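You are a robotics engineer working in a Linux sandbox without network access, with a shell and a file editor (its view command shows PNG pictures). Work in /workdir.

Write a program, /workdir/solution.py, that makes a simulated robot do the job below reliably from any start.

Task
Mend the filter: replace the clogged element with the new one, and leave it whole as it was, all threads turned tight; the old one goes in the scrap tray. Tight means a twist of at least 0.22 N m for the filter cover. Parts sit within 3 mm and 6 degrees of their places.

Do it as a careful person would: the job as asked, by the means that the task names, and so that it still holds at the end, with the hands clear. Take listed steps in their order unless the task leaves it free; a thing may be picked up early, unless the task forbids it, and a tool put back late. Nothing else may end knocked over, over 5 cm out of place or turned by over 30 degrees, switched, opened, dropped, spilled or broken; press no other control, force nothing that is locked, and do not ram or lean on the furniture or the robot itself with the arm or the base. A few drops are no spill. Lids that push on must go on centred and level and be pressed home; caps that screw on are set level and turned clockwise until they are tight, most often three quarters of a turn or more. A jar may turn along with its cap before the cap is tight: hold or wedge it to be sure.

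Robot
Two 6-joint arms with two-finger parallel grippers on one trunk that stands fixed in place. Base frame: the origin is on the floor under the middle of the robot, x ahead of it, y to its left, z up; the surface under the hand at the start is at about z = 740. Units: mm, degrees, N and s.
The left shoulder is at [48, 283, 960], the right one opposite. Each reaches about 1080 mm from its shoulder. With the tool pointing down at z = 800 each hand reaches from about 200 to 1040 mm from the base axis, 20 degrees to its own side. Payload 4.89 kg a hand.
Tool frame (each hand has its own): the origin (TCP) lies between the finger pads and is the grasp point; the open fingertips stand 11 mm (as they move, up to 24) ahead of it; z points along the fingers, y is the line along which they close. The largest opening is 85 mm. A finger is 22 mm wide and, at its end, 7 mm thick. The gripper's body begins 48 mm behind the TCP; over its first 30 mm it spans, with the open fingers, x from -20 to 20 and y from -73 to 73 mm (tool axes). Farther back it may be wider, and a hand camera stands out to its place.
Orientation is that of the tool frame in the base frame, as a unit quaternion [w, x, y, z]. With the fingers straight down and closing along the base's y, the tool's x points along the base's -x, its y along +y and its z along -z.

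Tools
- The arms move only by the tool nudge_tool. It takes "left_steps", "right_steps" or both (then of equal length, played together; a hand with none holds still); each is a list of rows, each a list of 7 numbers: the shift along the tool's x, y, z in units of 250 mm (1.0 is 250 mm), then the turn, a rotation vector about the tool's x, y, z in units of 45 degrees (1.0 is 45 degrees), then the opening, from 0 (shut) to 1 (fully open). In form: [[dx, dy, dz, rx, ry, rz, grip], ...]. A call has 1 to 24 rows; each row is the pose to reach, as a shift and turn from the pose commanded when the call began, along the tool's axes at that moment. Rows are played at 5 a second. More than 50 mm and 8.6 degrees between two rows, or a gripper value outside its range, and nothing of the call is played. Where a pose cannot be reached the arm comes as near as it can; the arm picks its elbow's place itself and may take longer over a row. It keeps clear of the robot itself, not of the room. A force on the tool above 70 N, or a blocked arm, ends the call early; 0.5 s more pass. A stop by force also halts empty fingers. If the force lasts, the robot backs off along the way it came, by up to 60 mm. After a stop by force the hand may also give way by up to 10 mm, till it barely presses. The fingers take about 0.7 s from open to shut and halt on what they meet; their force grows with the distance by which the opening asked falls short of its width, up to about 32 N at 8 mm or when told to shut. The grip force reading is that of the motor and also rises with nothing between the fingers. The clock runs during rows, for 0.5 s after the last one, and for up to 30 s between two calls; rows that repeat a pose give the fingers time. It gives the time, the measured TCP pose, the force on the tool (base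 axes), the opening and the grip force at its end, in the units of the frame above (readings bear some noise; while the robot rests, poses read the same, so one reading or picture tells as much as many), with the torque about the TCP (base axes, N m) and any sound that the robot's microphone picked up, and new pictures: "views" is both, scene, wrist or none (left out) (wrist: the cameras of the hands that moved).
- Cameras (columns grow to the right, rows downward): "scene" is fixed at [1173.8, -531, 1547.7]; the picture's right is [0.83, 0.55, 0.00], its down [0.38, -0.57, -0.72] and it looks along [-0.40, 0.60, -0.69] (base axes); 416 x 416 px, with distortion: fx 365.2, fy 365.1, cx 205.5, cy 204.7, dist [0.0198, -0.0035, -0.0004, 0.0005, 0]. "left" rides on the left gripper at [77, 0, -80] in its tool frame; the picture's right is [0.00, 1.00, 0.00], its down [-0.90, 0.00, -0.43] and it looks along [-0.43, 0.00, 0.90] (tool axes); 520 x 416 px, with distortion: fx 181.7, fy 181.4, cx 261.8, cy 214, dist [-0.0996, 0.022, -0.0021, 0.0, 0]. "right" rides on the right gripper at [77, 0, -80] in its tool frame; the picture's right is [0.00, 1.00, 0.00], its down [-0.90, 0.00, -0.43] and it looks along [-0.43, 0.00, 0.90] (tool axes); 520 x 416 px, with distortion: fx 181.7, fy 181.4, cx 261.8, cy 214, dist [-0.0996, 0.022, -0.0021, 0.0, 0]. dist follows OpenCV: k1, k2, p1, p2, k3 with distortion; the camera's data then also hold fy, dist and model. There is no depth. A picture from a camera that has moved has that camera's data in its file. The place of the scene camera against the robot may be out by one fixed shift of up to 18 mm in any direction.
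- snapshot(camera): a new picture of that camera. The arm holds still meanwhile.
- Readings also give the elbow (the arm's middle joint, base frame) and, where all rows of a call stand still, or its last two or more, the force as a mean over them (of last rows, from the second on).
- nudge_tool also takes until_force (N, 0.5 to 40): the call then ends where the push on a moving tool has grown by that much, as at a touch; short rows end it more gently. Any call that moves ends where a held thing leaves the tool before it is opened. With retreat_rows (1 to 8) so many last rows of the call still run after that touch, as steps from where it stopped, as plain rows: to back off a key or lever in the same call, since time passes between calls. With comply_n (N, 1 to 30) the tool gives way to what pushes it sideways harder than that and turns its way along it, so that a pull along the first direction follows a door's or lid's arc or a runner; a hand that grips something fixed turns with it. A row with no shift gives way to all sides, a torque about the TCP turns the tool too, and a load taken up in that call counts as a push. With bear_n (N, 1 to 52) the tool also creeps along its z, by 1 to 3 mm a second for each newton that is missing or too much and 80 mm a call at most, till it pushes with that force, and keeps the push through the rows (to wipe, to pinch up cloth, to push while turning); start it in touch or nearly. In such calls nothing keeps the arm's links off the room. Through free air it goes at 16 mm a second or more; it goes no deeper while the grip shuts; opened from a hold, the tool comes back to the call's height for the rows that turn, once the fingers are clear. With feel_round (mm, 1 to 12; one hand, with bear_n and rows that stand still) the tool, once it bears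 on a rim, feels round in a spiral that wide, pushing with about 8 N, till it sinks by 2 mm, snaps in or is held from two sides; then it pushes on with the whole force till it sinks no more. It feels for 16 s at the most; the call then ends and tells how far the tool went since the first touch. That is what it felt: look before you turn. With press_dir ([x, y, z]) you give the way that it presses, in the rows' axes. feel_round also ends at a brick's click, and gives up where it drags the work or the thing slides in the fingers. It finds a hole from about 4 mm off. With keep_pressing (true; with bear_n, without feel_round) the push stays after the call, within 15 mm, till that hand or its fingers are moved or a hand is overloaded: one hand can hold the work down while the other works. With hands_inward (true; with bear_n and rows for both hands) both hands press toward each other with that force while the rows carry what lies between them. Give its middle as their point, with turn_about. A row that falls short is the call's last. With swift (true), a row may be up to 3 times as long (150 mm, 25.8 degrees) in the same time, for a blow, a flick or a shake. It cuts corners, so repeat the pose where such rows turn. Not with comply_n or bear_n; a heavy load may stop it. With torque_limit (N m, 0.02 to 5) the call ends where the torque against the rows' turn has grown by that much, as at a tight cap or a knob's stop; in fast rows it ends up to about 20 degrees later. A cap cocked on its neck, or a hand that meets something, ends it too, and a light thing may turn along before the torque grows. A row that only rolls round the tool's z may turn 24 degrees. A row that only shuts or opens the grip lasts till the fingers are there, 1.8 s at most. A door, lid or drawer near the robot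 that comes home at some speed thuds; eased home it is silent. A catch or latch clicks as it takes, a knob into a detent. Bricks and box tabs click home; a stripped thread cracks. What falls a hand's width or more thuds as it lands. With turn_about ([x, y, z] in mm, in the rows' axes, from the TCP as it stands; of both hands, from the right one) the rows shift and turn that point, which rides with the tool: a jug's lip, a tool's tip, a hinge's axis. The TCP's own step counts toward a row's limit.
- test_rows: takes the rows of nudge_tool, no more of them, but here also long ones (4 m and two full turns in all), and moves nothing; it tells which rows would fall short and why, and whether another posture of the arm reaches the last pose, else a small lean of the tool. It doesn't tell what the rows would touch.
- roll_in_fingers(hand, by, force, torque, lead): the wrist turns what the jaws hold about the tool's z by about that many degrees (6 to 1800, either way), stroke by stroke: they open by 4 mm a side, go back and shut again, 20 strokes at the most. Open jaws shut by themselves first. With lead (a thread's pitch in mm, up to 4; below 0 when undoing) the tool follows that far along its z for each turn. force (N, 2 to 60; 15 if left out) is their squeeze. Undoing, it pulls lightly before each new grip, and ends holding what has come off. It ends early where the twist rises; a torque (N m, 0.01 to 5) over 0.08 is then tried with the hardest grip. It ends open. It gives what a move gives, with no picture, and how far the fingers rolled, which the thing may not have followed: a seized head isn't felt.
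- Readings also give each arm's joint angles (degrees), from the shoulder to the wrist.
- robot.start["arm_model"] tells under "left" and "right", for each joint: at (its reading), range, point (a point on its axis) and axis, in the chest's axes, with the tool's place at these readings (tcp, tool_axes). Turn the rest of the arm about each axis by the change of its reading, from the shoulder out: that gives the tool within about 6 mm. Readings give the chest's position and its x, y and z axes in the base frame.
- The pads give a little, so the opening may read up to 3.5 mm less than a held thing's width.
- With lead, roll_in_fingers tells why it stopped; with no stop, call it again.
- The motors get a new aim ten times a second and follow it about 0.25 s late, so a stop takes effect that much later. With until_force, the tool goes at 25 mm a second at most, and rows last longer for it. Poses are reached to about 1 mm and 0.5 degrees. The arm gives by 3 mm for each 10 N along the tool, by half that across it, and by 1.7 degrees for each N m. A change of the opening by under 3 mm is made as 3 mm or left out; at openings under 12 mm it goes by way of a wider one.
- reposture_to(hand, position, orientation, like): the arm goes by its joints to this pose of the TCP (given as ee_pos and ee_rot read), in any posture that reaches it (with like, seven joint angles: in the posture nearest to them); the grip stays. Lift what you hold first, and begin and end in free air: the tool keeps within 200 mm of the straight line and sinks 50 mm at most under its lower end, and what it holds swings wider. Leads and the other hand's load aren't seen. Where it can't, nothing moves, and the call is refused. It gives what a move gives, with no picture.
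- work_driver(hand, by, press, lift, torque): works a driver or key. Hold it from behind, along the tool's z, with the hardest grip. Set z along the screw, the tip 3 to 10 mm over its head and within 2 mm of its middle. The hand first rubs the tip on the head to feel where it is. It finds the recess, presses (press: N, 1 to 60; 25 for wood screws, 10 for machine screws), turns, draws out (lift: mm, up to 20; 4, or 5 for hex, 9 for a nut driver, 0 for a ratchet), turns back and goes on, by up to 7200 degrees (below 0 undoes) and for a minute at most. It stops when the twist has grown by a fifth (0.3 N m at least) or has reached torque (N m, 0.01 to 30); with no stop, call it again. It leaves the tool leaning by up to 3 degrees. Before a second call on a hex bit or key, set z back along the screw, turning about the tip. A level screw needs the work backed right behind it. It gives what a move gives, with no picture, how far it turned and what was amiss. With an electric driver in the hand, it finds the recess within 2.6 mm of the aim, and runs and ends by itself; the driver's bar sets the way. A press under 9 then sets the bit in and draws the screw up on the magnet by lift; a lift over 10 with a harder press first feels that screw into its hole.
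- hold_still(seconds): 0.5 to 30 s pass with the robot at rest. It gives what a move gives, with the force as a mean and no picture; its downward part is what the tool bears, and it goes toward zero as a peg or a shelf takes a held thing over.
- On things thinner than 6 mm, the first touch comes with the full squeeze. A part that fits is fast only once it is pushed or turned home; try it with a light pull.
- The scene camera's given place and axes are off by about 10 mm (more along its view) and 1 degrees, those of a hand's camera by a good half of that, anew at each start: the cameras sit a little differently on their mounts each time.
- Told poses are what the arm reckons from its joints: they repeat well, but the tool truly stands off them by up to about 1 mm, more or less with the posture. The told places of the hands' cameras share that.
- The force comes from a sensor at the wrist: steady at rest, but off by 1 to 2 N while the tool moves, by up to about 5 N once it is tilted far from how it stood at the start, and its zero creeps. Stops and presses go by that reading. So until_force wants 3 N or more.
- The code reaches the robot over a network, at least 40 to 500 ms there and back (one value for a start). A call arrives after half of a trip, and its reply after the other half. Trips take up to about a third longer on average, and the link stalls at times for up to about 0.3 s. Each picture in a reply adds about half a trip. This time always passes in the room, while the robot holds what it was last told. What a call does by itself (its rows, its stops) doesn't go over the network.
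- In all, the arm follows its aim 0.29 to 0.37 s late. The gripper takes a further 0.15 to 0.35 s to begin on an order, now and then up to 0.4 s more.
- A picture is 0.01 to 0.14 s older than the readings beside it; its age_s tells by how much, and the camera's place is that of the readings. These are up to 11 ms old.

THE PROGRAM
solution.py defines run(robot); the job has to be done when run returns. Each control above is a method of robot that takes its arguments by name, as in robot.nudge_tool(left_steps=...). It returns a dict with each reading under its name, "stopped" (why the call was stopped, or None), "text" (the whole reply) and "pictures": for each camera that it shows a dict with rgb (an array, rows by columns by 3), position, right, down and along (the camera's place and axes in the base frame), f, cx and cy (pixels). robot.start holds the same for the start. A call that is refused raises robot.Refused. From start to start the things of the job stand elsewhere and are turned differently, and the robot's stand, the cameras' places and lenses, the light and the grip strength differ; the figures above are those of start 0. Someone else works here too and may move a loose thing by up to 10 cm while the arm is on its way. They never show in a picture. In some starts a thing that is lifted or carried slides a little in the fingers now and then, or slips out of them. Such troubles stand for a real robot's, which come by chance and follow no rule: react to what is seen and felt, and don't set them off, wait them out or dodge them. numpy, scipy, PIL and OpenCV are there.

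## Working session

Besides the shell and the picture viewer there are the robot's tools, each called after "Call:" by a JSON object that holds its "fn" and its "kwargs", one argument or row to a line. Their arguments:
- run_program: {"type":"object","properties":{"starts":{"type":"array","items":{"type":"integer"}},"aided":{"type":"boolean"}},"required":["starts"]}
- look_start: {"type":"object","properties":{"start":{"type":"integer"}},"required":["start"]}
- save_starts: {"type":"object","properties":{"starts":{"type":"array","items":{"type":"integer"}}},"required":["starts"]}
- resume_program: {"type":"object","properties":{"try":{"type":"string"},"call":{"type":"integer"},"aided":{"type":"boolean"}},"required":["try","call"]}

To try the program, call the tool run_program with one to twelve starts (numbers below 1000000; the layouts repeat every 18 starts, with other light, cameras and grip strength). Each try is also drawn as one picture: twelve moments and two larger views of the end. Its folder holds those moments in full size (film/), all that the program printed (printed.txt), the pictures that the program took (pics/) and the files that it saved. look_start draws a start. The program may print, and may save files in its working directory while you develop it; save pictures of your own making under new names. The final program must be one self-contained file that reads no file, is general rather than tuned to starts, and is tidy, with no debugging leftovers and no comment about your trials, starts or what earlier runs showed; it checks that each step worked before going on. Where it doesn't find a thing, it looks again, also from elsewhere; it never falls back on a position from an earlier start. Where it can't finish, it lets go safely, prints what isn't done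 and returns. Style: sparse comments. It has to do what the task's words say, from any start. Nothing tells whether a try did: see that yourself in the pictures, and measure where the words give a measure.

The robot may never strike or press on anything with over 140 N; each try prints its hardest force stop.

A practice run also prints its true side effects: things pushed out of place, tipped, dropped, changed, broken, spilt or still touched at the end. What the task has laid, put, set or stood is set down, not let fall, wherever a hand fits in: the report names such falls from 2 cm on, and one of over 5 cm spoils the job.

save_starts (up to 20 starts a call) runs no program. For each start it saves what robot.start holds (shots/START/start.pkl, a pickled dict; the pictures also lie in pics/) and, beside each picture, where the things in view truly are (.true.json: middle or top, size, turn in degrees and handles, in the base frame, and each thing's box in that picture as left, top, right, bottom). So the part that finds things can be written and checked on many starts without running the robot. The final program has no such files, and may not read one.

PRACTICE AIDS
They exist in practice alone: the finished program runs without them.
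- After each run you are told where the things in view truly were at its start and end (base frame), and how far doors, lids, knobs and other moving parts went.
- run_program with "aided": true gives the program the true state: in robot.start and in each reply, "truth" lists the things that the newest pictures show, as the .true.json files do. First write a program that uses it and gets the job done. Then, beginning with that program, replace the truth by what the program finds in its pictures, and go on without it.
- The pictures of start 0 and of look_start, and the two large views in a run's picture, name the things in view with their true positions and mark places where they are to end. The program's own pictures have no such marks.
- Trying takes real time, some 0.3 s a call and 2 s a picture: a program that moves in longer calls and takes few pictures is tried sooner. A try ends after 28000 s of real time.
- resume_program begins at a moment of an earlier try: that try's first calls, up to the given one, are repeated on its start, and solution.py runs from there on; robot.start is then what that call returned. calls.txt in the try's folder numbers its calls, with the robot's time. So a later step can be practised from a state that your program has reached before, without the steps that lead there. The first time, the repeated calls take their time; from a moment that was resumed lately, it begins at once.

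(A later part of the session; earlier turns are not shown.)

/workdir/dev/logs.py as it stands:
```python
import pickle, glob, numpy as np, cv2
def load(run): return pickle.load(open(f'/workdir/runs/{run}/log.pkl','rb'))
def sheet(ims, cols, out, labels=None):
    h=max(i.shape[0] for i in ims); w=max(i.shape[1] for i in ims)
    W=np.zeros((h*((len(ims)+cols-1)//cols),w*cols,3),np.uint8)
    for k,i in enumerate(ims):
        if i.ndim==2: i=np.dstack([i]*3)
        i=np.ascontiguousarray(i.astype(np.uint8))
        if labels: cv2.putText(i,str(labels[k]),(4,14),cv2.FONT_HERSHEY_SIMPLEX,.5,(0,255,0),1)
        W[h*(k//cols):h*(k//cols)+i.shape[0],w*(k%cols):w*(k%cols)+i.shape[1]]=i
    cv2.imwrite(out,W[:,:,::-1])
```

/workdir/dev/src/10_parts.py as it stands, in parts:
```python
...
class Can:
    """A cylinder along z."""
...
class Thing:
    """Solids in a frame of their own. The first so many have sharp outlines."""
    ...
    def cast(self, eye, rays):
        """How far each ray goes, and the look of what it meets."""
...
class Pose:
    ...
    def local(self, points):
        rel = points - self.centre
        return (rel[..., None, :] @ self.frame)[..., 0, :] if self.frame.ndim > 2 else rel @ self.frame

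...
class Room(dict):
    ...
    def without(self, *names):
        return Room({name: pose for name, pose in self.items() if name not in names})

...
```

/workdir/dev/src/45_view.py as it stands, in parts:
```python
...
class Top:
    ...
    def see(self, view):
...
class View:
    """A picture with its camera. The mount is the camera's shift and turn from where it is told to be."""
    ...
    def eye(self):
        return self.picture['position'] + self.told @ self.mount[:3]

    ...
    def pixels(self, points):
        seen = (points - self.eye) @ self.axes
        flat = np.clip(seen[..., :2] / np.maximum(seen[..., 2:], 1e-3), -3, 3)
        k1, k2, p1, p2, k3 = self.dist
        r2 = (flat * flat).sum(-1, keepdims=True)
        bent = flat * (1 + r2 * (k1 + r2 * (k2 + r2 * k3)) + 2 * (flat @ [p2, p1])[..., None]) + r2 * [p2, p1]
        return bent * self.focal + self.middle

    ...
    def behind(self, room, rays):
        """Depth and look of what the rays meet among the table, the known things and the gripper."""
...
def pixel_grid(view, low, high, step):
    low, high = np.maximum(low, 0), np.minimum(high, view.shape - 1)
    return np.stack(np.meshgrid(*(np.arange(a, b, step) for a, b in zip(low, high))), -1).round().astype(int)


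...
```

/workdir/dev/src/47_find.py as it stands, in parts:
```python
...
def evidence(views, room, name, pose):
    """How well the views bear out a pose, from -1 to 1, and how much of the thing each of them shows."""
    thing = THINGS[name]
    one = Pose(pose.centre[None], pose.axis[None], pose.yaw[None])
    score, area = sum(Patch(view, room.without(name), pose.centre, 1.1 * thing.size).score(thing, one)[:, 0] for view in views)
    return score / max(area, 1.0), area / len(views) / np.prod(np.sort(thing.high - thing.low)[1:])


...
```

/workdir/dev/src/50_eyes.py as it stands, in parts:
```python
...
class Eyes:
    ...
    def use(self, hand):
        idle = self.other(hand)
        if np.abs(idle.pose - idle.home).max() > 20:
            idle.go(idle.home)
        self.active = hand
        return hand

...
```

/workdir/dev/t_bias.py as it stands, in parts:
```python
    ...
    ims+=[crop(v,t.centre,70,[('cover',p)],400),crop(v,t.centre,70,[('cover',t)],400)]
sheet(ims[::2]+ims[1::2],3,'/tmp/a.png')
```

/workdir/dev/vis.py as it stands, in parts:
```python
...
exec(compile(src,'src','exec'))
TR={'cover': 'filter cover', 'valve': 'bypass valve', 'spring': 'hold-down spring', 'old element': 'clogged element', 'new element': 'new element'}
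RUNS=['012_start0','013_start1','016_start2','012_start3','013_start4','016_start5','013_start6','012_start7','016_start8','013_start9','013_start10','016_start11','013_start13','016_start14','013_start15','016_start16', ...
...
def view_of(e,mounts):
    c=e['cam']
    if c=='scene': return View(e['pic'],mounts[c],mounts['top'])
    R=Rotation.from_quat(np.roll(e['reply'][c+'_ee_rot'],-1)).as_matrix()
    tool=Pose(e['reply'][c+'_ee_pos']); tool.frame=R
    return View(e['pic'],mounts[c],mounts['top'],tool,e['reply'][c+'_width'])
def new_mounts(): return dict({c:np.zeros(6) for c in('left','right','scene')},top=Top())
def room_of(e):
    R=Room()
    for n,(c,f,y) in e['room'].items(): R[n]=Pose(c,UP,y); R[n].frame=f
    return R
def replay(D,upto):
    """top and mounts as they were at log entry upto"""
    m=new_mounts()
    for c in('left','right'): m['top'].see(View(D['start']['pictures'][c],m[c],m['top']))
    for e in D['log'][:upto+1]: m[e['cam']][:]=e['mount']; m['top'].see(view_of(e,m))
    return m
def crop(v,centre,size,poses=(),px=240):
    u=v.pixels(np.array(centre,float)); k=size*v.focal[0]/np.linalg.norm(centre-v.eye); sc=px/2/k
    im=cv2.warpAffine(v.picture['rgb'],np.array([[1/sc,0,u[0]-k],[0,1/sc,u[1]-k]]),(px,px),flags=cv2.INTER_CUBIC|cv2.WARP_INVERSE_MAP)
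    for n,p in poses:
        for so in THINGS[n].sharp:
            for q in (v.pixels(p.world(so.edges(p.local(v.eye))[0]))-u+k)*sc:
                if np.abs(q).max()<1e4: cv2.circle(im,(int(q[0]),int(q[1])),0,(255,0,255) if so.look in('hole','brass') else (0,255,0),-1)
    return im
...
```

```bash
cd /workdir; grep -v 'grip_cover\|turn_cover' runs/037_start107/trace.txt | sed -n '1,130p' | cut -c1-165
```

```text
    2 survey 
    2   search ['filter']
   12     look #0 left [ 826.5  183.2 1121.5  105.9  -15. ]
   12     spot filter: [875.  108.3 740. ] t0 0.81 0.97
   12   calibrate 
   23     look #1 right [ 798.1   72.3 1037.7   25.1   30.1]
   33     look #2 right [861.  110.3 910.8 175.2 -29.9]
   44     look #3 right [861.5 101.9 911.3  25.   30. ]
   54     look #4 right [ 866.8   96.5  911.2 -124.9  -30. ]
   54     right mount [ 4.3  6.1  5.4 -0.3  0.3 -0.3] yaw 89.6 cover: [869.4 109.5 848. ] t0 off [-0.6 -0.5  0. ] true t0 leaflet [726.  157.2 740. ] 89
   54   calibrate 
   70     look #5 left [ 824.   117.1 1055.1  -12.3   14.7]
   77     look #6 left [ 869.5  109.4  914.6 -131.8    0.2]
   84     look #7 left [868.9 108.8 914.4 -12.4  -0. ]
   90     look #8 left [869.5 109.7 914.8 108.    0.2]
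   90     left mount [ 0.4  1.7 -5.1 -0.1  0.6  0.2] yaw 89.9 cover: [869.6 109.4 848. ] t0 off [-0.4 -0.6  0. ] true t0 leaflet [726.  157.2 740. ] 89
   90   search ['tray']
   90     spot tray: [ 864.3 -137.   740. ] t0 off [  4.3   3.  -16. ] true t0 0.68 0.31
   90   search ['new element']
   90     spot new element: [811.  354.1 780.1] t0 off [-1.   2.1  0.1] true t0 0.80 0.26
   90     examine new element
  100       look #9 left [810.9 353.6 934.6   5.    0.2]
  106       look #10 left [ 811.2  354.5  935.  -114.3    0.2]
  106       spot new element: [812.2 349.9 780.1] t0 off [ 0.2 -2.1  0.1] true t0 0.76 0.69
  106       spot new element: [812.2 352.  780.1] t0 off [ 0.2 -0.   0.1] true t0 0.69 0.70
  114       look #11 left [ 812.4  351.8  850.3 -114.7   -0.1]
  120       look #12 left [812.1 351.1 850.1   4.7  -0.2]
  126       look #13 left [811.9 351.  850.  124.8   0. ]
  126       new element: [811.6 351.1 780.1] t0 off [-0.4 -0.9  0.1] true t0
  126   leaflet [736.3 166.9 740. ] 90 true [737.5 168.3 873. ]89.0 tray: [ 864.3 -137.   740. ] t0 true None tNone
  126 unscrew 
  271 bring_near cover
  271   take cover left pick [869.6 109.4 873.3 -12.1   0. ] place [929.6 289.4 796.4   0.2   0. ] tilt 0.0 cost 97
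  279     look #14 left [870.  109.4 939.5 -11.9  -0.1]
  279       confirm cover: cover: [869.5 109.1 854. ] t0 off [-0.5 -0.9  0. ] true t0 q 0.75 0.90
  291       look #15 left [869.2 109.2 873.7 -11.9  -0.2]
  291       note_grip cover: held [-0.4 -0.3 19.7] pitch 0.2 w 59.8 true [-0.9 -0.1 19.7] t0
  295   set_down  left pick [869.6 109.4 873.3 -12.1   0. ] place [929.6 289.4 796.4   0.2   0. ] tilt 0.0 cost 97
  322   look #16 left [930.3 288.7 862.4   0.3  -0.2]
  322     confirm cover: cover: [929.7 289.1 777.1] t0 off [-0.3 -0.9  0.1] true t0 q 0.60 0.98
  322 bring_near valve
  322   take valve left pick [869.6 109.4 871.1 -27.1   0. ] place [839.6 259.4 773.1 -32.    0. ] tilt 0.0 cost 124
  337     look #17 left [869.4 109.9 915.7 -27.1   0.2]
  337       confirm valve: valve: [870.2 108.8 851. ] t0 off [ 0.2 -1.2  0. ] true t0 q 0.96 0.39 rider 0.47
  337     spot cover: [946.5 307.5 769.5] t90 h54 off [16.5 17.5 -7.5] true t0 0.36 0.86
  337     !! Changed  [869.4 109.9 915.7 -27.1   0.2]
  337 examine cover
  345   look #18 left [ 922.4  264.4  953.7 -118.6  -15.1]
  351   look #19 left [897.4 306.8 953.    1.3  15.1]
  351   spot cover: [931.  289.  777.1] t0 off [ 1.  -1.   0.1] true t0 0.85 0.79
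  351   spot cover: [938.7 288.  777.1] t0 off [ 8.7 -2.   0.1] true t0 0.62 1.00
  360   look #20 left [930.8 288.9 869.1 120.5   0. ]
  366   look #21 left [931.3 289.5 868.8   0.1   0.2]
  372   look #22 left [ 931.6  289.1  869.2 -119.7   -0.2]
  372   cover: [929.8 289.  777.1] t0 off [-0.2 -1.   0.1] true t0
  372 bring_near valve
  372   take valve left pick [870.2 108.8 871.1 -27.1   0. ] place [839.6 259.4 773.1 -32.    0. ] tilt 0.0 cost 124
  387     look #23 left [870.4 108.8 915.9 -27.2  -0.2]
  387       confirm valve: valve: [869.7 109.  851. ] t0 off [-0.3 -1.   0. ] true t0 q 0.97 0.38 rider 0.47
  387     spot cover: [945.4 307.7 769.5] t90 h53 off [15.4 17.7 -7.5] true t0 0.40 0.85
  387     !! Changed  [870.4 108.8 915.9 -27.2  -0.2]
  387 examine cover
  395   look #24 left [ 921.3  265.   953.7 -118.3  -15.4]
  401   look #25 left [896.3 306.2 953.2   1.3  15.1]
  401   spot cover: [930.5 289.9 777.1] t0 off [ 0.5 -0.1  0.1] true t0 0.89 0.80
  401   spot cover: [957.4 287.4 769.5] t90 h172 off [27.4 -2.6 -7.5] true t0 0.52 1.08
  410   look #26 left [932.1 289.  870.2 119.7  -0.3]
  416   look #27 left [932.6 289.3 868.6   0.5  -0.2]
  422   look #28 left [ 931.8  288.9  869.1 -119.7   -0.1]
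  422   cover: [930.  289.  777.1] t0 off [-0.  -1.   0.1] true t0
  422 bring_near valve
  422   take valve left pick [869.7 109.  871.1 -27.1   0. ] place [839.6 259.4 773.1 -32.    0. ] tilt 0.0 cost 153
  437     look #29 left [868.9 109.6 915.7 -27.5   0.1]
  437       confirm valve: valve: [870. 109. 851.] t0 off [ 0. -1.  0.] true t0 q 0.97 0.39 rider 0.51
  437     spot cover: [945.9 306.8 769.5] t90 h61 off [15.9 16.8 -7.5] true t0 0.40 0.85
  437     !! Changed  [868.9 109.6 915.7 -27.5   0.1]
  437 examine cover
  445   look #30 left [ 921.7  263.8  953.9 -118.4  -15.3]
  451   look #31 left [896.5 305.9 953.2   1.1  14.9]
  451   spot cover: [930.4 289.7 777.1] t0 off [ 0.4 -0.3  0.1] true t0 0.89 0.79
  451   spot cover: [935.8 288.6 777.1] t0 off [ 5.8 -1.4  0.1] true t0 0.67 1.00
  460   look #32 left [931.3 290.1 868.8 120.   -0.1]
  465   look #33 left [930.8 289.8 869.2   0.3  -0.1]
  471   look #34 left [ 930.7  290.   869.1 -119.7   -0.1]
  471   cover: [929.9 289.2 777.1] t0 off [-0.1 -0.8  0.1] true t0
  471 bring_near valve
  471   take valve left pick [870.  109.  871.1 -27.1   0. ] place [839.6 259.4 773.1 -32.    0. ] tilt 0.0 cost 142
  486     look #35 left [870.9 108.8 915.3 -27.    0.1]
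  486       confirm valve: valve: [870.  109.2 851. ] t0 off [ 0.  -0.8  0. ] true t0 q 0.97 0.40 rider 0.49
  498       look #36 left [870.4 109.6 871.4 -27.1   0.1]
  498       note_grip valve: held [ 0.2 -0.6 20.4] pitch -0.1 w 31.6 true [ 0.6  0.3 20.4] t0
  502   set_down  left pick [870.  109.  871.1 -27.1   0. ] place [839.6 259.4 773.1 -32.    0. ] tilt 0.0 cost 142
  522   look #37 left [839.6 259.  819.9 -32.    0. ]
  522     confirm valve: valve: [839.6 258.9 753. ] t0 off [ 0.6 -1.1  0. ] true t0 q 0.98 0.38 rider 0.51
  522 scrap old element
  522   take old element right pick [864.4 106.9 849.1  25.2  20. ] place [ 858.6 -138.   827.2   10.3   20. ] tilt 0.0 cost 149
  546     look #38 right [864.9 106.9 910.2  25.   19.9]
  546       confirm old element: old element: [869.4 109.8 806. ] t0 off [-0.6 -0.2  0. ] true t0 q 0.63 0.13
  546     spot cover: [948.5 314.7 769.5] t90 h59 off [18.5 24.7 -7.5] true t0 0.57 0.80
  546     !! Changed  [864.9 106.9 910.2  25.   19.9]
  546 examine cover
  561   look #39 left [ 925.6  273.6  954.6 -117.8  -15.1]
  568   look #40 left [899.9 312.4 952.3   1.5  15.1]
  568   spot cover: [930.5 290.  777.1] t0 off [ 0.5 -0.   0.1] true t0 0.88 0.81
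  568   spot cover: [936.2 288.1 777.1] t0 off [ 6.2 -1.9  0.1] true t0 0.66 1.01
  577   look #41 left [931.9 290.2 869.5 120.1   0. ]
  583   look #42 left [931.8 289.4 869.5   0.1   0.1]
  589   look #43 left [ 931.2  289.9  868.6 -119.6   -0.1]
  589   cover: [930.1 289.3 777.1] t0 off [ 0.1 -0.7  0.1] true t0
  589 scrap old element
  589   take old element right pick [ 867.5  104.4  849.1 -109.8  -20. ] place [ 865.3 -142.7  827.2  -79.7  -20. ] tilt 0.0 cost 176
  611     look #44 right [ 867.6  103.7  911.1 -109.9  -20.1]
  611       confirm old element: old element: None true [870.0, 110.0, 806.0] t0 q 0.00 0.00
  611     !! Changed  [ 867.6  103.7  911.1 -109.9  -20.1]
  613 look #45 right [ 867.6  103.7  911.  -109.9  -20.1]
  613 search ['old element']
  613   spot old element none 
  620   look #46 right [ 847.6 -135.9  980.2  -94.8  -45. ]
  620   spot old element: [919.7 261.1 780.1] t0 off [ 49.7 151.1 -25.9] true t0 0.50 0.78
  620   examine old element
  630     look #47 left [919.3 261.4 935.8 118.2   0.1]
  636     look #48 left [919.6 261.1 935.   -1.6   0.2]
  636     spot old element: [869.6 109.4 806. ] t0 off [-0.4 -0.6  0. ] true t0 0.39 0.09
  636     spot old element: [869.6 109.4 806. ] t0 off [-0.4 -0.6  0. ] true t0 0.64 0.12
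  648     look #49 left [868.7 110.1 901.  107.6   0.3]
  653     look #50 left [869.4 109.  900.9 -11.8   0.1]
  660     look #51 left [ 869.9  109.2  900.8 -131.8    0.1]
  660     old element: [869.8 109.6 806.4] t0 off [-0.2 -0.4  0.4] true t0
  660 scrap old element
  660   take old element right pick [866.6 105.  849.1  55.2  20. ] place [ 860.  -140.6  826.7   40.3   20. ] tilt 0.0 cost 182
```

```bash
cd /workdir; grep -v 'grip_cover\|turn_cover' runs/037_start103/trace.txt | sed -n '260,330p' | cut -c1-165; echo ======; grep -v 'grip_cover\|turn_cover' runs/037_start107/trace.txt | sed -n '130,400p' | grep -v 'look #\|spot cover.*t0 off' | cut -c1-165 | head -120
```

```text
 1348 examine cover
 1355   look #91 left [ 870.8  240.   967.5 -123.4    0.1]
 1360   look #92 left [870.5 240.4 966.9  -3.3   0.3]
 1360   spot cover: [870.  240.3 777.1] t0 off [0.  0.3 0.1] true t0 0.88 0.90
 1360   spot cover: [869.1 242.2 777.1] t0 off [-0.9  2.2  0.1] true t0 0.89 0.90
 1369   look #93 left [ 870.1  241.5  843.6 -123.1    0. ]
 1375   look #94 left [869.9 241.8 843.4  -3.1   0.2]
 1380   look #95 left [870.  241.9 844.3 117.1  -0.4]
 1380   cover: [870.2 240.7 777.1] t0 off [0.2 0.7 0.1] true t0
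 1380 check 
 1394   look #96 left [870.3  61.1 909.1 -15.1  -0.3]
 1399   look #97 left [ 869.8   60.9  909.1 -135.5    0.1]
 1399     confirm valve: valve: [870.   61.2 851.8] t0 off [-0.   1.2  0.8] true t0 q 0.97 0.40 rider 0.49
 1399 check 
 1418   look #98 right [ 858.9 -188.4  853.8 -113.3    0.1]
 1423   look #99 right [ 859.5 -188.5  854.3    6.8    0.4]
 1423     confirm tray: tray: [ 860.  -188.9  740. ] t0 off [  0.    1.1 -16. ] true t0 q 0.97 0.81
 1423     confirm old element: old element: [ 859.1 -188.5  784.1] t0 off [0.1 0.5 0.1] true t0 q 0.41 0.79
 1423 install cover
 1423   take cover left pick [870.2 240.7 796.4  11.8   0. ] place [870.4  60.8 873.4 -15.2   0. ] tilt 0.0 cost 27
 1447     look #100 left [870.7 240.7 848.   12.1  -0.2]
 1447       confirm cover: cover: [869.7 241.2 777.1] t0 off [-0.3  1.2  0.1] true t0 q 0.87 0.97
 1455       look #101 left [869.7 241.  796.7  11.8   0.2]
 1455       note_grip cover: held [ 0.   0.3 19.6] pitch -0.2 w 59.8 true [-0.2 -0.1 19.7] t0
 1471   insert  left pick [870.2 240.7 796.4  11.8   0. ] place [870.4  60.8 873.4 -15.2   0. ] tilt 0.0 cost 27
 1472       look #102 left [871.   61.1 940.  -15.1  -0.1]
 1472       check_grip : held [ 0.   0.3 19.6] pitch -0.2 w 59.8 true [-0.1 -0.1 20. ] t0
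 1493       sink : True at [869.9  60.2 876.1 -15.1   0.5] f [-0.4 -0.8 -0.2]
 1494   screw_on 
 1588     pull_tight 
 1597       True twist 0.36
 1599 check 
 1603   look #103 left [862.9  62.6 914.4 -15.3  15. ]
 1609   look #104 left [ 864.6   55.4  913.9 -135.2  -15. ]
 1609     confirm cover: cover: [870.4  60.8 847.7] t0 off [ 0.4  0.8 -0.3] true t0 q 0.70 0.96
 1609 check 
 1626   look #105 right [ 860.  -189.6  855.  -113.3    0.1]
 1631   look #106 right [ 859.1 -188.7  854.2    6.7    0.3]
 1631     confirm tray: tray: [ 860.1 -188.8  740. ] t0 off [  0.1   1.2 -16. ] true t0 q 0.97 0.81
 1631     confirm old element: old element: [ 859.  -188.6  784.1] t0 off [-0.   0.4  0.1] true t0 q 0.42 0.80
======
  660   take old element right pick [866.6 105.  849.1  55.2  20. ] place [ 860.  -140.6  826.7   40.3   20. ] tilt 0.0 cost 182
  680       confirm old element: old element: [868.9 108.7 806.4] t0 off [-1.1 -1.3  0.4] true t0 q 0.74 0.15
  680     spot cover: [944.2 320.5 769.5] t90 h61 off [14.2 30.5 -7.5] true t0 0.67 0.96
  680     !! Changed  [866.5 104.6 909.9  55.2  20.4]
  680 examine cover
  721   cover: [929.8 288.9 777.1] t0 off [-0.2 -1.1  0.1] true t0
  721 scrap old element
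  721   take old element right pick [863.3 109.2 849.1  -4.8  20. ] place [ 860.6 -132.7  826.7  -49.7   20. ] tilt 0.0 cost 210
  744       confirm old element: old element: [868.7 110.2 806.4] t0 off [-1.3  0.2  0.4] true t0 q 0.74 0.16
  744     spot cover: [948.3 307.4 769.5] t90 h46 off [18.3 17.4 -7.5] true t0 0.53 0.86
  744     !! Changed  [862.9 109.3 909.1  -5.   20. ]
  744 examine cover
  786   cover: [929.9 289.1 777.1] t0 off [-0.1 -0.9  0.1] true t0
  786 scrap old element
  786   take old element right pick [863.2 109.2 849.1  10.3  20. ] place [ 859.  -135.1  826.7  -19.7   20. ] tilt 0.0 cost 183
  809       confirm old element: old element: [868.7 110.  806.4] t0 off [-1.3 -0.   0.4] true t0 q 0.69 0.16
  809     spot cover: [948.7 314.3 769.5] t90 h55 off [18.7 24.3 -7.5] true t0 0.48 0.90
  809     !! Changed  [862.8 109.  909.7  10.2  19.9]
  809 examine cover
  852   cover: [929.8 289.3 777.1] t0 off [-0.2 -0.7  0.1] true t0
  852 scrap old element
  852   take old element right pick [863.2 109.  849.1  10.3  20. ] place [ 858.8 -138.   826.7   10.3   20. ] tilt 0.0 cost 205
  873       confirm old element: old element: [868.7 109.8 806.4] t0 off [-1.3 -0.2  0.4] true t0 q 0.70 0.15
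  873     spot cover: [950.8 313.3 769.5] t90 h52 off [20.8 23.3 -7.5] true t0 0.58 0.89
  873     !! Changed  [863.5 108.5 909.2  10.1  20.2]
  873 examine cover
  915   cover: [929.9 289.2 777.1] t0 off [-0.1 -0.8  0.1] true t0
  915 scrap old element
  915   take old element right pick [863.2 108.8 849.1  10.3  20. ] place [ 858.8 -138.   826.7   10.3   20. ] tilt 0.0 cost 151
  938       confirm old element: old element: [868.5 109.9 806.4] t0 off [-1.5 -0.1  0.4] true t0 q 0.67 0.15
  938     spot cover: [951.1 311.  769.5] t90 h48 off [21.1 21.  -7.5] true t0 0.55 0.90
  938     !! Changed  [863.5 109.3 909.1  10.5  20.1]
  938 examine cover
  980   cover: [930.  289.  777.1] t0 off [-0.  -1.   0.1] true t0
  980 scrap old element
  980   take old element right pick [866.6 104.6 849.1  70.3  20. ] place [ 860.  -140.6  826.7   40.3   20. ] tilt 0.0 cost 205
 1002       confirm old element: old element: [869.2 108.4 806.4] t0 off [-0.8 -1.6  0.4] true t0 q 0.58 0.11
 1002     spot cover: [940.9 317.9 769.5] t90 h66 off [10.9 27.9 -7.5] true t0 0.62 1.01
 1002     !! Changed  [867.2 104.4 910.1  70.3  20.2]
 1002 examine cover
 1022   spot cover: [953.3 287.5 769.5] t90 h178 off [23.3 -2.5 -7.5] true t0 0.59 1.07
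 1043   cover: [930.1 289.  777.1] t0 off [ 0.1 -1.   0.1] true t0
 1043 scrap old element
 1043   take old element right pick [864.1 106.  849.1  25.2  20. ] place [ 858.8 -138.   826.7   10.3   20. ] tilt 0.0 cost 177
 1065       confirm old element: old element: [868.9 109.9 806.4] t0 off [-1.1 -0.1  0.4] true t0 q 0.65 0.14
 1065     spot cover: [949.1 318.  769.5] t90 h60 off [19.1 28.  -7.5] true t0 0.57 0.81
 1065     !! Changed  [865.  105.1 909.5  25.1  20.4]
 1065 examine cover
 1109   cover: [930.  289.  777.1] t0 off [-0.  -1.   0.1] true t0
 1109 scrap old element
 1109   take old element right pick [867.  104.6 849.1  70.3  20. ] place [ 862.4 -142.3  826.7   70.3   20. ] tilt 0.0 cost 225
 1131       confirm old element: old element: [869.4 108.5 806.4] t0 off [-0.6 -1.5  0.4] true t0 q 0.61 0.12
 1131     spot cover: [942.4 320.7 769.5] t90 h69 off [12.4 30.7 -7.5] true t0 0.63 1.02
 1131     !! Changed  [867.7 104.7 909.6  70.   20.2]
 1131 examine cover
 1174   cover: [929.8 288.9 777.1] t0 off [-0.2 -1.1  0.1] true t0
 1174 scrap old element
 1174   take old element right pick [ 867.5  103.2  849.1 -109.8  -20. ] place [ 862.4 -142.3  826.7 -109.7  -20. ] tilt 0.0 cost 188
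 1197       confirm old element: old element: None true [870.0, 110.0, 806.0] t0 q 0.00 0.00
 1197     !! Changed  [ 868.1  102.7  909.3 -109.8  -20.4]
 1199 search ['old element']
 1199   spot old element none 
 1208   spot old element: [920.7 259.3 780.1] t0 off [ 50.7 149.3 -25.9] true t0 0.49 0.83
 1208   examine old element
 1225     spot old element: [869.6 109.4 806. ] t0 off [-0.4 -0.6  0. ] true t0 0.45 0.09
 1225     spot old element: [869.6 109.4 806. ] t0 off [-0.4 -0.6  0. ] true t0 0.70 0.12
 1248     old element: [868.6 110.  806.7] t0 off [-1.4  0.   0.7] true t0
 1248 scrap old element
 1248   take old element right pick [864.4 106.5 849.1  40.3  20. ] place [ 860.1 -140.6  826.5   40.3   20. ] tilt 0.0 cost 247
 1269       confirm old element: old element: [868.5 108.9 806.7] t0 off [-1.5 -1.1  0.7] true t0 q 0.68 0.14
 1269     spot cover none 
 1285       note_grip old element: held [ 8.8  0.4 42.3] pitch -20.1 w 39.4 true [ 6.7  0.2 43.7] t0
 1303     confirm tray: tray: [ 859.1 -144.7  740. ] t0 off [ -0.9  -4.7 -16. ] true t0 q 0.75 1.04
 1303   set_down  right pick [864.4 106.5 849.1  40.3  20. ] place [ 854.9 -148.3  826.5   40.3   20. ] tilt 0.0 cost 247
 1315 check 
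 1325     confirm tray: tray: [ 860.1 -143.9  740. ] t0 off [  0.1  -3.9 -16. ] true t0 q 0.94 0.81
 1325     confirm old element: old element: [ 861.3 -143.7  784.1] t0 off [-0.7  0.3  0.1] true t0 q 0.42 0.80
 1325 install new element
 1325   take new element left pick [811.6 351.1 820.8 -10.    0. ] place [869.6 109.4 846.8 -12.1   0. ] tilt 0.0 cost 76
 1348       confirm new element: new element: [812.  350.9 780.1] t0 off [-0.  -1.1  0.1] true t0 q 0.84 0.79
 1360       note_grip new element: held [ 0.6 -0.3 41. ] pitch -0.3 w 38.8 true [ 0.6 -0.1 41.1] t0
 1376   insert  left pick [811.6 351.1 820.8 -10.    0. ] place [869.6 109.4 846.8 -12.1   0. ] tilt 0.0 cost 76
 1378       check_grip : held [ 0.6 -0.3 41. ] pitch -0.3 w 38.8 true [ 0.7  0.2 41.1] t1
 1396       sink : True at [870.3 109.6 900.2 -11.9   0.3] f [ 1.3 -2.3 -1.6]
 1417       sink : True at [870.6 110.1 855.8 -11.9   0.3] f [ 1.1 -3.  -1.1]
 1423 check 
 1432     confirm new element: new element: [869.1 109.9 806.6] t0 off [-0.9 -0.1  0.6] true t0 q 0.65 0.15
 1432 install valve
 1432   take valve left pick [839.6 258.9 773.1 -17.    0. ] place [869.4 109.7 871.1 -12.1   0. ] tilt 0.0 cost 34
 1443       confirm valve: valve: [839.9 258.8 753. ] t0 off [ 0.9 -1.2 -0. ] true t0 q 0.97 0.37 rider 0.54
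 1454       note_grip valve: held [-0.  -0.3 20.5] pitch -0.0 w 32.0 true [ 0.9 -0.2 20.5] t0
 1468   insert  left pick [839.6 258.9 773.1 -17.    0. ] place [869.4 109.7 871.1 -12.1   0. ] tilt 0.0 cost 34
 1469       check_grip : held [-0.  -0.3 20.5] pitch -0.0 w 32.0 true [ 1.   0.5 20.1] t1
 1488       sink : True at [869.7 110.1 875.1 -12.4   0. ] f [ 1.1 -1.8 -0.3]
 1494 check 
 1505     confirm valve: valve: [868.9 109.9 852.6] t0 off [-0.1 -0.1  1.6] true t0 q 0.96 0.39 rider 0.47
 1505 install cover
 1505   take cover left pick [929.8 288.9 796.4 -59.8   0. ] place [869.6 109.4 873.4 -12.1   0. ] tilt 0.0 cost 36
 1522       confirm cover: cover: [930.3 289.  777.1] t0 off [ 0.3 -1.   0.1] true t0 q 0.85 0.96
 1533       note_grip cover: held [-0.2 -0.2 19.4] pitch -0.1 w 59.8 true [ 0.8  0.2 19.5] t0
 1550   insert  left pick [929.8 288.9 796.4 -59.8   0. ] place [869.6 109.4 873.4 -12.1   0. ] tilt 0.0 cost 36
 1551       check_grip : held [-0.2 -0.2 19.4] pitch -0.1 w 59.8 true [ 0.1  0.4 19.8] t0
 1576       sink : True at [869.4 109.3 875.8 -11.9  -0.2] f [ 1.7 -2.1 -1.1]
 1578   screw_on 
 1676     pull_tight 
 1681       True twist 0.32
 1684 check 
 1695     confirm cover: cover: [869.8 109.4 847.9] t0 off [-0.2 -0.6 -0.1] true t0 q 0.71 0.90
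 1695 check 
 1719     confirm tray: tray: [ 860.1 -143.7  740. ] t0 off [  0.1  -3.7 -16. ] true t0 q 0.94 0.82
 1719     confirm old element: old element: [ 861.4 -143.9  784.1] t0 off [-0.6  0.1  0.1] true t0 q 0.43 0.79
```

```bash
cd /workdir/dev; cat > t_a.py <<'E'
from vis import *
run='037_start107'; D=load(run); ims=[]
for i in (17,19,38,44):
    m=replay(D,i); e=D['log'][i]; v=view_of(e,m); R=room_of(e)
    print(i,evidence([v],R,'cover',R['cover']))
    ims.append(cv2.resize(v.picture['rgb'],(520,416)))
    ims.append(cv2.resize(crop(v,R['cover'].centre,90,[('cover',R['cover'])],416),(520,416)))
sheet(ims,2,'/tmp/a.png')
E
python t_a.py
```

```text
17 (np.float64(0.01009893849492274), np.float64(0.8278189678902399))
19 (np.float64(0.12443807040064536), np.float64(1.104668241947298))
38 (np.float64(-0.1321682636452424), np.float64(0.8585399559423186))
44 (np.float64(0.18768703484615584), np.float64(0.7980440745378511))
```

View /tmp/a.png

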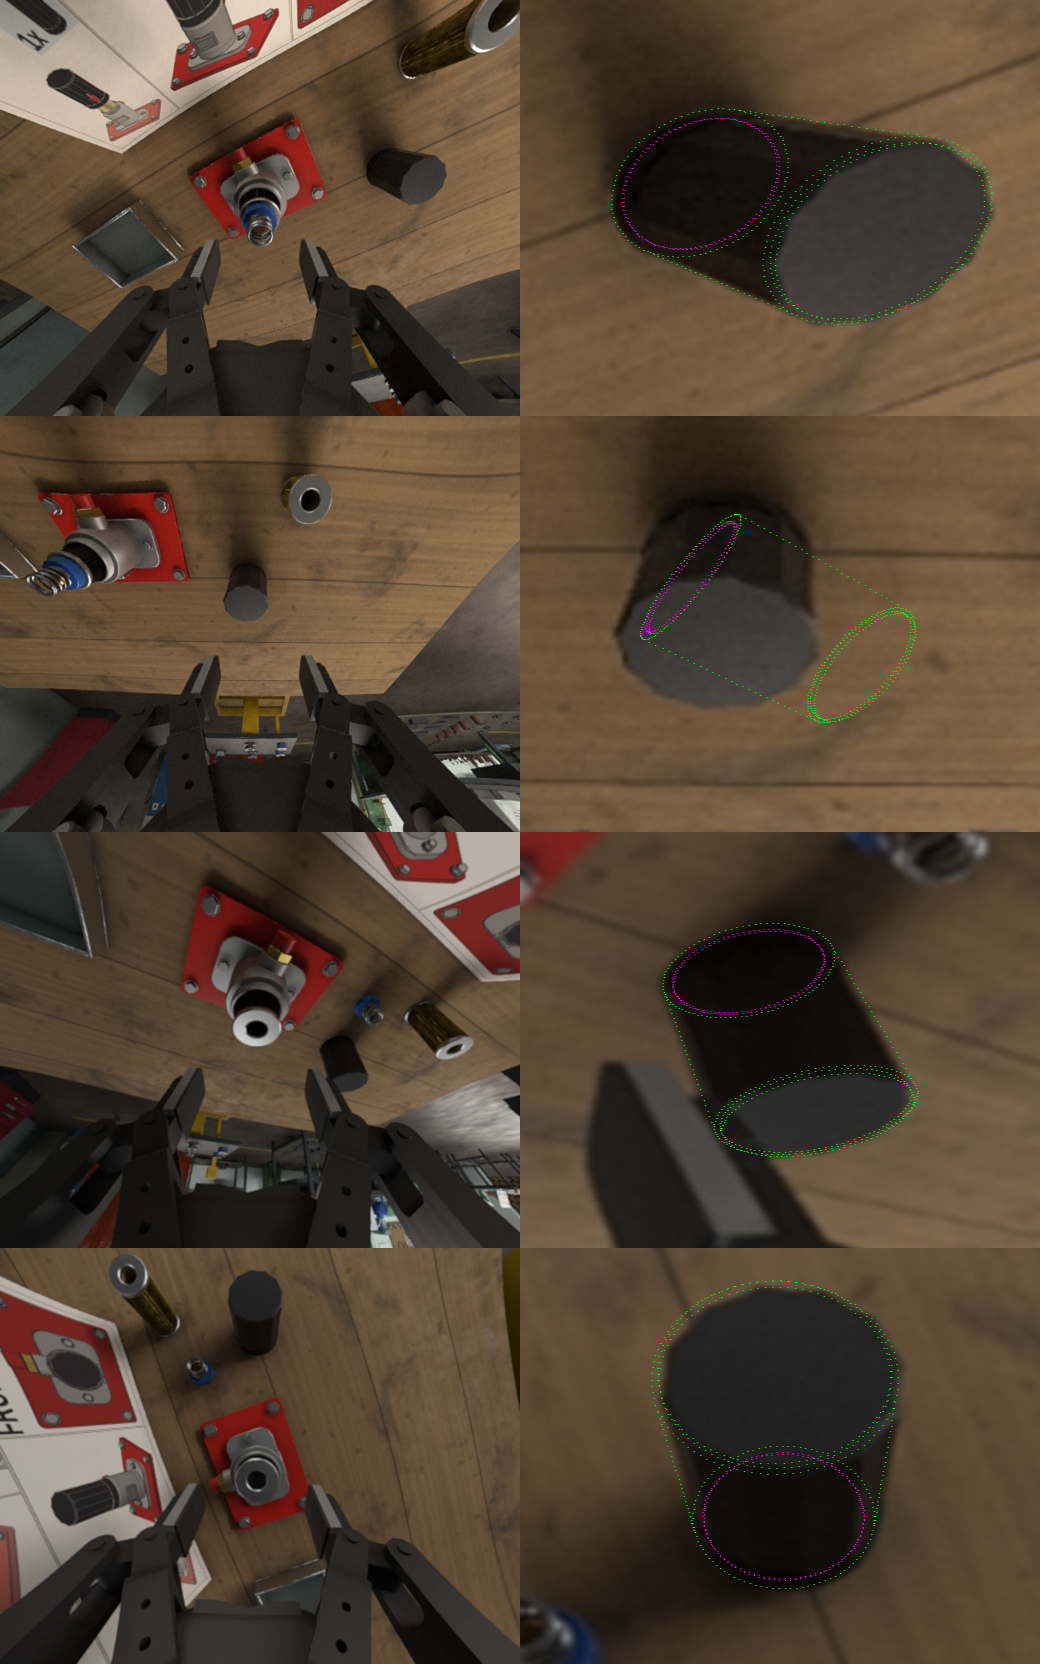

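```bash
cd /workdir/dev; cat > t_b.py <<'E'
from vis import *
import glob, pickle
out=[]
for run in sorted(glob.glob('../runs/03[567]_start*')):
    run=run.split('/')[-1]; D=load(run); m=new_mounts()
    for c in('left','right'): m['top'].see(View(D['start']['pictures'][c],m[c],m['top']))
    for i,e in enumerate(D['log']):
        if i<9 or i%2: continue
        t=e['truth'].get('filter cover')
        if not t or t['tilt']>2 or e['load']: continue
        m[e['cam']][:]=e['mount']; v=view_of(e,m)
        R=room_of(e)
        if 'cover' not in R or np.linalg.norm(R['cover'].centre-t['centre'])>2.5: continue
        p=R['cover']
        ring=v.pixels(p.centre+50*np.vstack([np.eye(3),-np.eye(3)]))
        px=pixel_grid(v,ring.min(0),ring.max(0),2).reshape(-1,2)
        if len(px)<50: continue
        rays=v.rays(px); d0,_=v.behind(R.without('cover'),rays)
        inner=Thing([Can(29.5,-37,37,'black')])
        d,_=inner.cast(p.local(v.eye),rays@p.frame)
        d2,_=Thing([Can(25,-33,34,'black')]).cast(p.local(v.eye),rays@p.frame)
        ok=(d<d0)&np.isfinite(d2)
        loc=p.local(v.eye+rays[ok]*d[ok,None]); T=v.tones[px[ok,1],px[ok,0]]
        top=(loc[:,2]>36.9)&(np.hypot(loc[:,0],loc[:,1])<24); side=loc[:,2]<31
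        out.append((run,i,e['cam'],p.centre[2]>800,T[top],T[side]))
pickle.dump(out,open('/tmp/cov.pkl','wb'))
for k,nm in((4,'top'),(5,'side')):
    for onf in(False,True):
        A=np.vstack([o[k][np.random.default_rng(0).integers(0,len(o[k]),60)] for o in out if len(o[k])>20 and o[3]==onf])
        print(nm,onf,len(A)); print(np.percentile(A,[2,10,25,50,75,90,98],axis=0).T)
import matplotlib; matplotlib.use('Agg'); import matplotlib.pyplot as plt
f,a=plt.subplots(1,2,figsize=(14,6))
for k,c in((4,'b'),(5,'r')):
    A=np.vstack([o[k][np.random.default_rng(0).integers(0,len(o[k]),40)] for o in out if len(o[k])>20])
    a[0].plot(A[:,2],A[:,1],c+'.',ms=1.5); a[1].plot(A[:,2],A[:,0],c+'.',ms=1.5)
for x in a: x.grid(); x.set_ylim(-.4,.5)
plt.savefig('/tmp/a.png',dpi=80)
E
time python t_b.py
```

```text
top False 11640
[[-0.2  -0.18 -0.17 -0.16 -0.15 -0.15 -0.13]
 [ 0.28  0.3   0.32  0.33  0.35  0.36  0.37]
 [-0.83 -0.69 -0.58 -0.45 -0.33 -0.24 -0.09]]
top True 5100
[[-0.21 -0.19 -0.18 -0.17 -0.16 -0.15 -0.14]
 [ 0.3   0.32  0.33  0.34  0.35  0.36  0.38]
 [-0.7  -0.64 -0.57 -0.48 -0.39 -0.3  -0.19]]
side False 12660
[[-0.13 -0.1  -0.08 -0.05  0.    0.05  0.12]
 [-0.04  0.03  0.09  0.17  0.22  0.26  0.29]
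 [-1.68 -1.41 -1.13 -0.76 -0.56 -0.44 -0.23]]
side True 7320
[[-0.14 -0.11 -0.09 -0.06 -0.02  0.02  0.07]
 [ 0.12  0.18  0.21  0.25  0.28  0.3   0.32]
 [-1.62 -1.22 -0.87 -0.68 -0.56 -0.48 -0.37]]Traceback (most recent call last):
  File "/workdir/dev/t_b.py", line 31, in <module>
    import matplotlib; matplotlib.use('Agg'); import matplotlib.pyplot as plt
    ^^^^^^^^^^^^^^^^^
ModuleNotFoundError: No module named 'matplotlib'

real	0m22.580s
user	0m22.163s
sys	0m0.508s
```

```bash
cd /workdir/dev; cat > t_c.py <<'E'
import pickle, numpy as np
np.set_printoptions(precision=2, suppress=True)
out=pickle.load(open('/tmp/cov.pkl','rb'))
A=np.vstack([o[5][np.random.default_rng(0).integers(0,len(o[5]),200)] for o in out if len(o[5])>20 and not o[3]])
for lo in np.arange(-2.2,0,0.2):
    s=A[(A[:,2]>=lo)&(A[:,2]<lo+.2)]
    if len(s): print('%.1f'%lo,len(s),s[:,:2].mean(0),s[:,:2].std(0))
E
python t_c.py
```

```text
-2.2 55 [ 0.1  -0.04] [0.06 0.05]
-2.0 201 [0.09 0.01] [0.05 0.07]
-1.8 1203 [0.08 0.03] [0.06 0.06]
-1.6 3037 [0.06 0.04] [0.05 0.06]
-1.4 4171 [0.02 0.08] [0.05 0.07]
-1.2 5200 [-0.01  0.12] [0.05 0.07]
-1.0 6175 [-0.03  0.15] [0.05 0.08]
-0.8 8999 [-0.06  0.18] [0.04 0.06]
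-0.6 9943 [-0.08  0.22] [0.03 0.05]
-0.4 2770 [-0.07  0.22] [0.03 0.04]
-0.2 429 [-0.07  0.24] [0.03 0.03]
```

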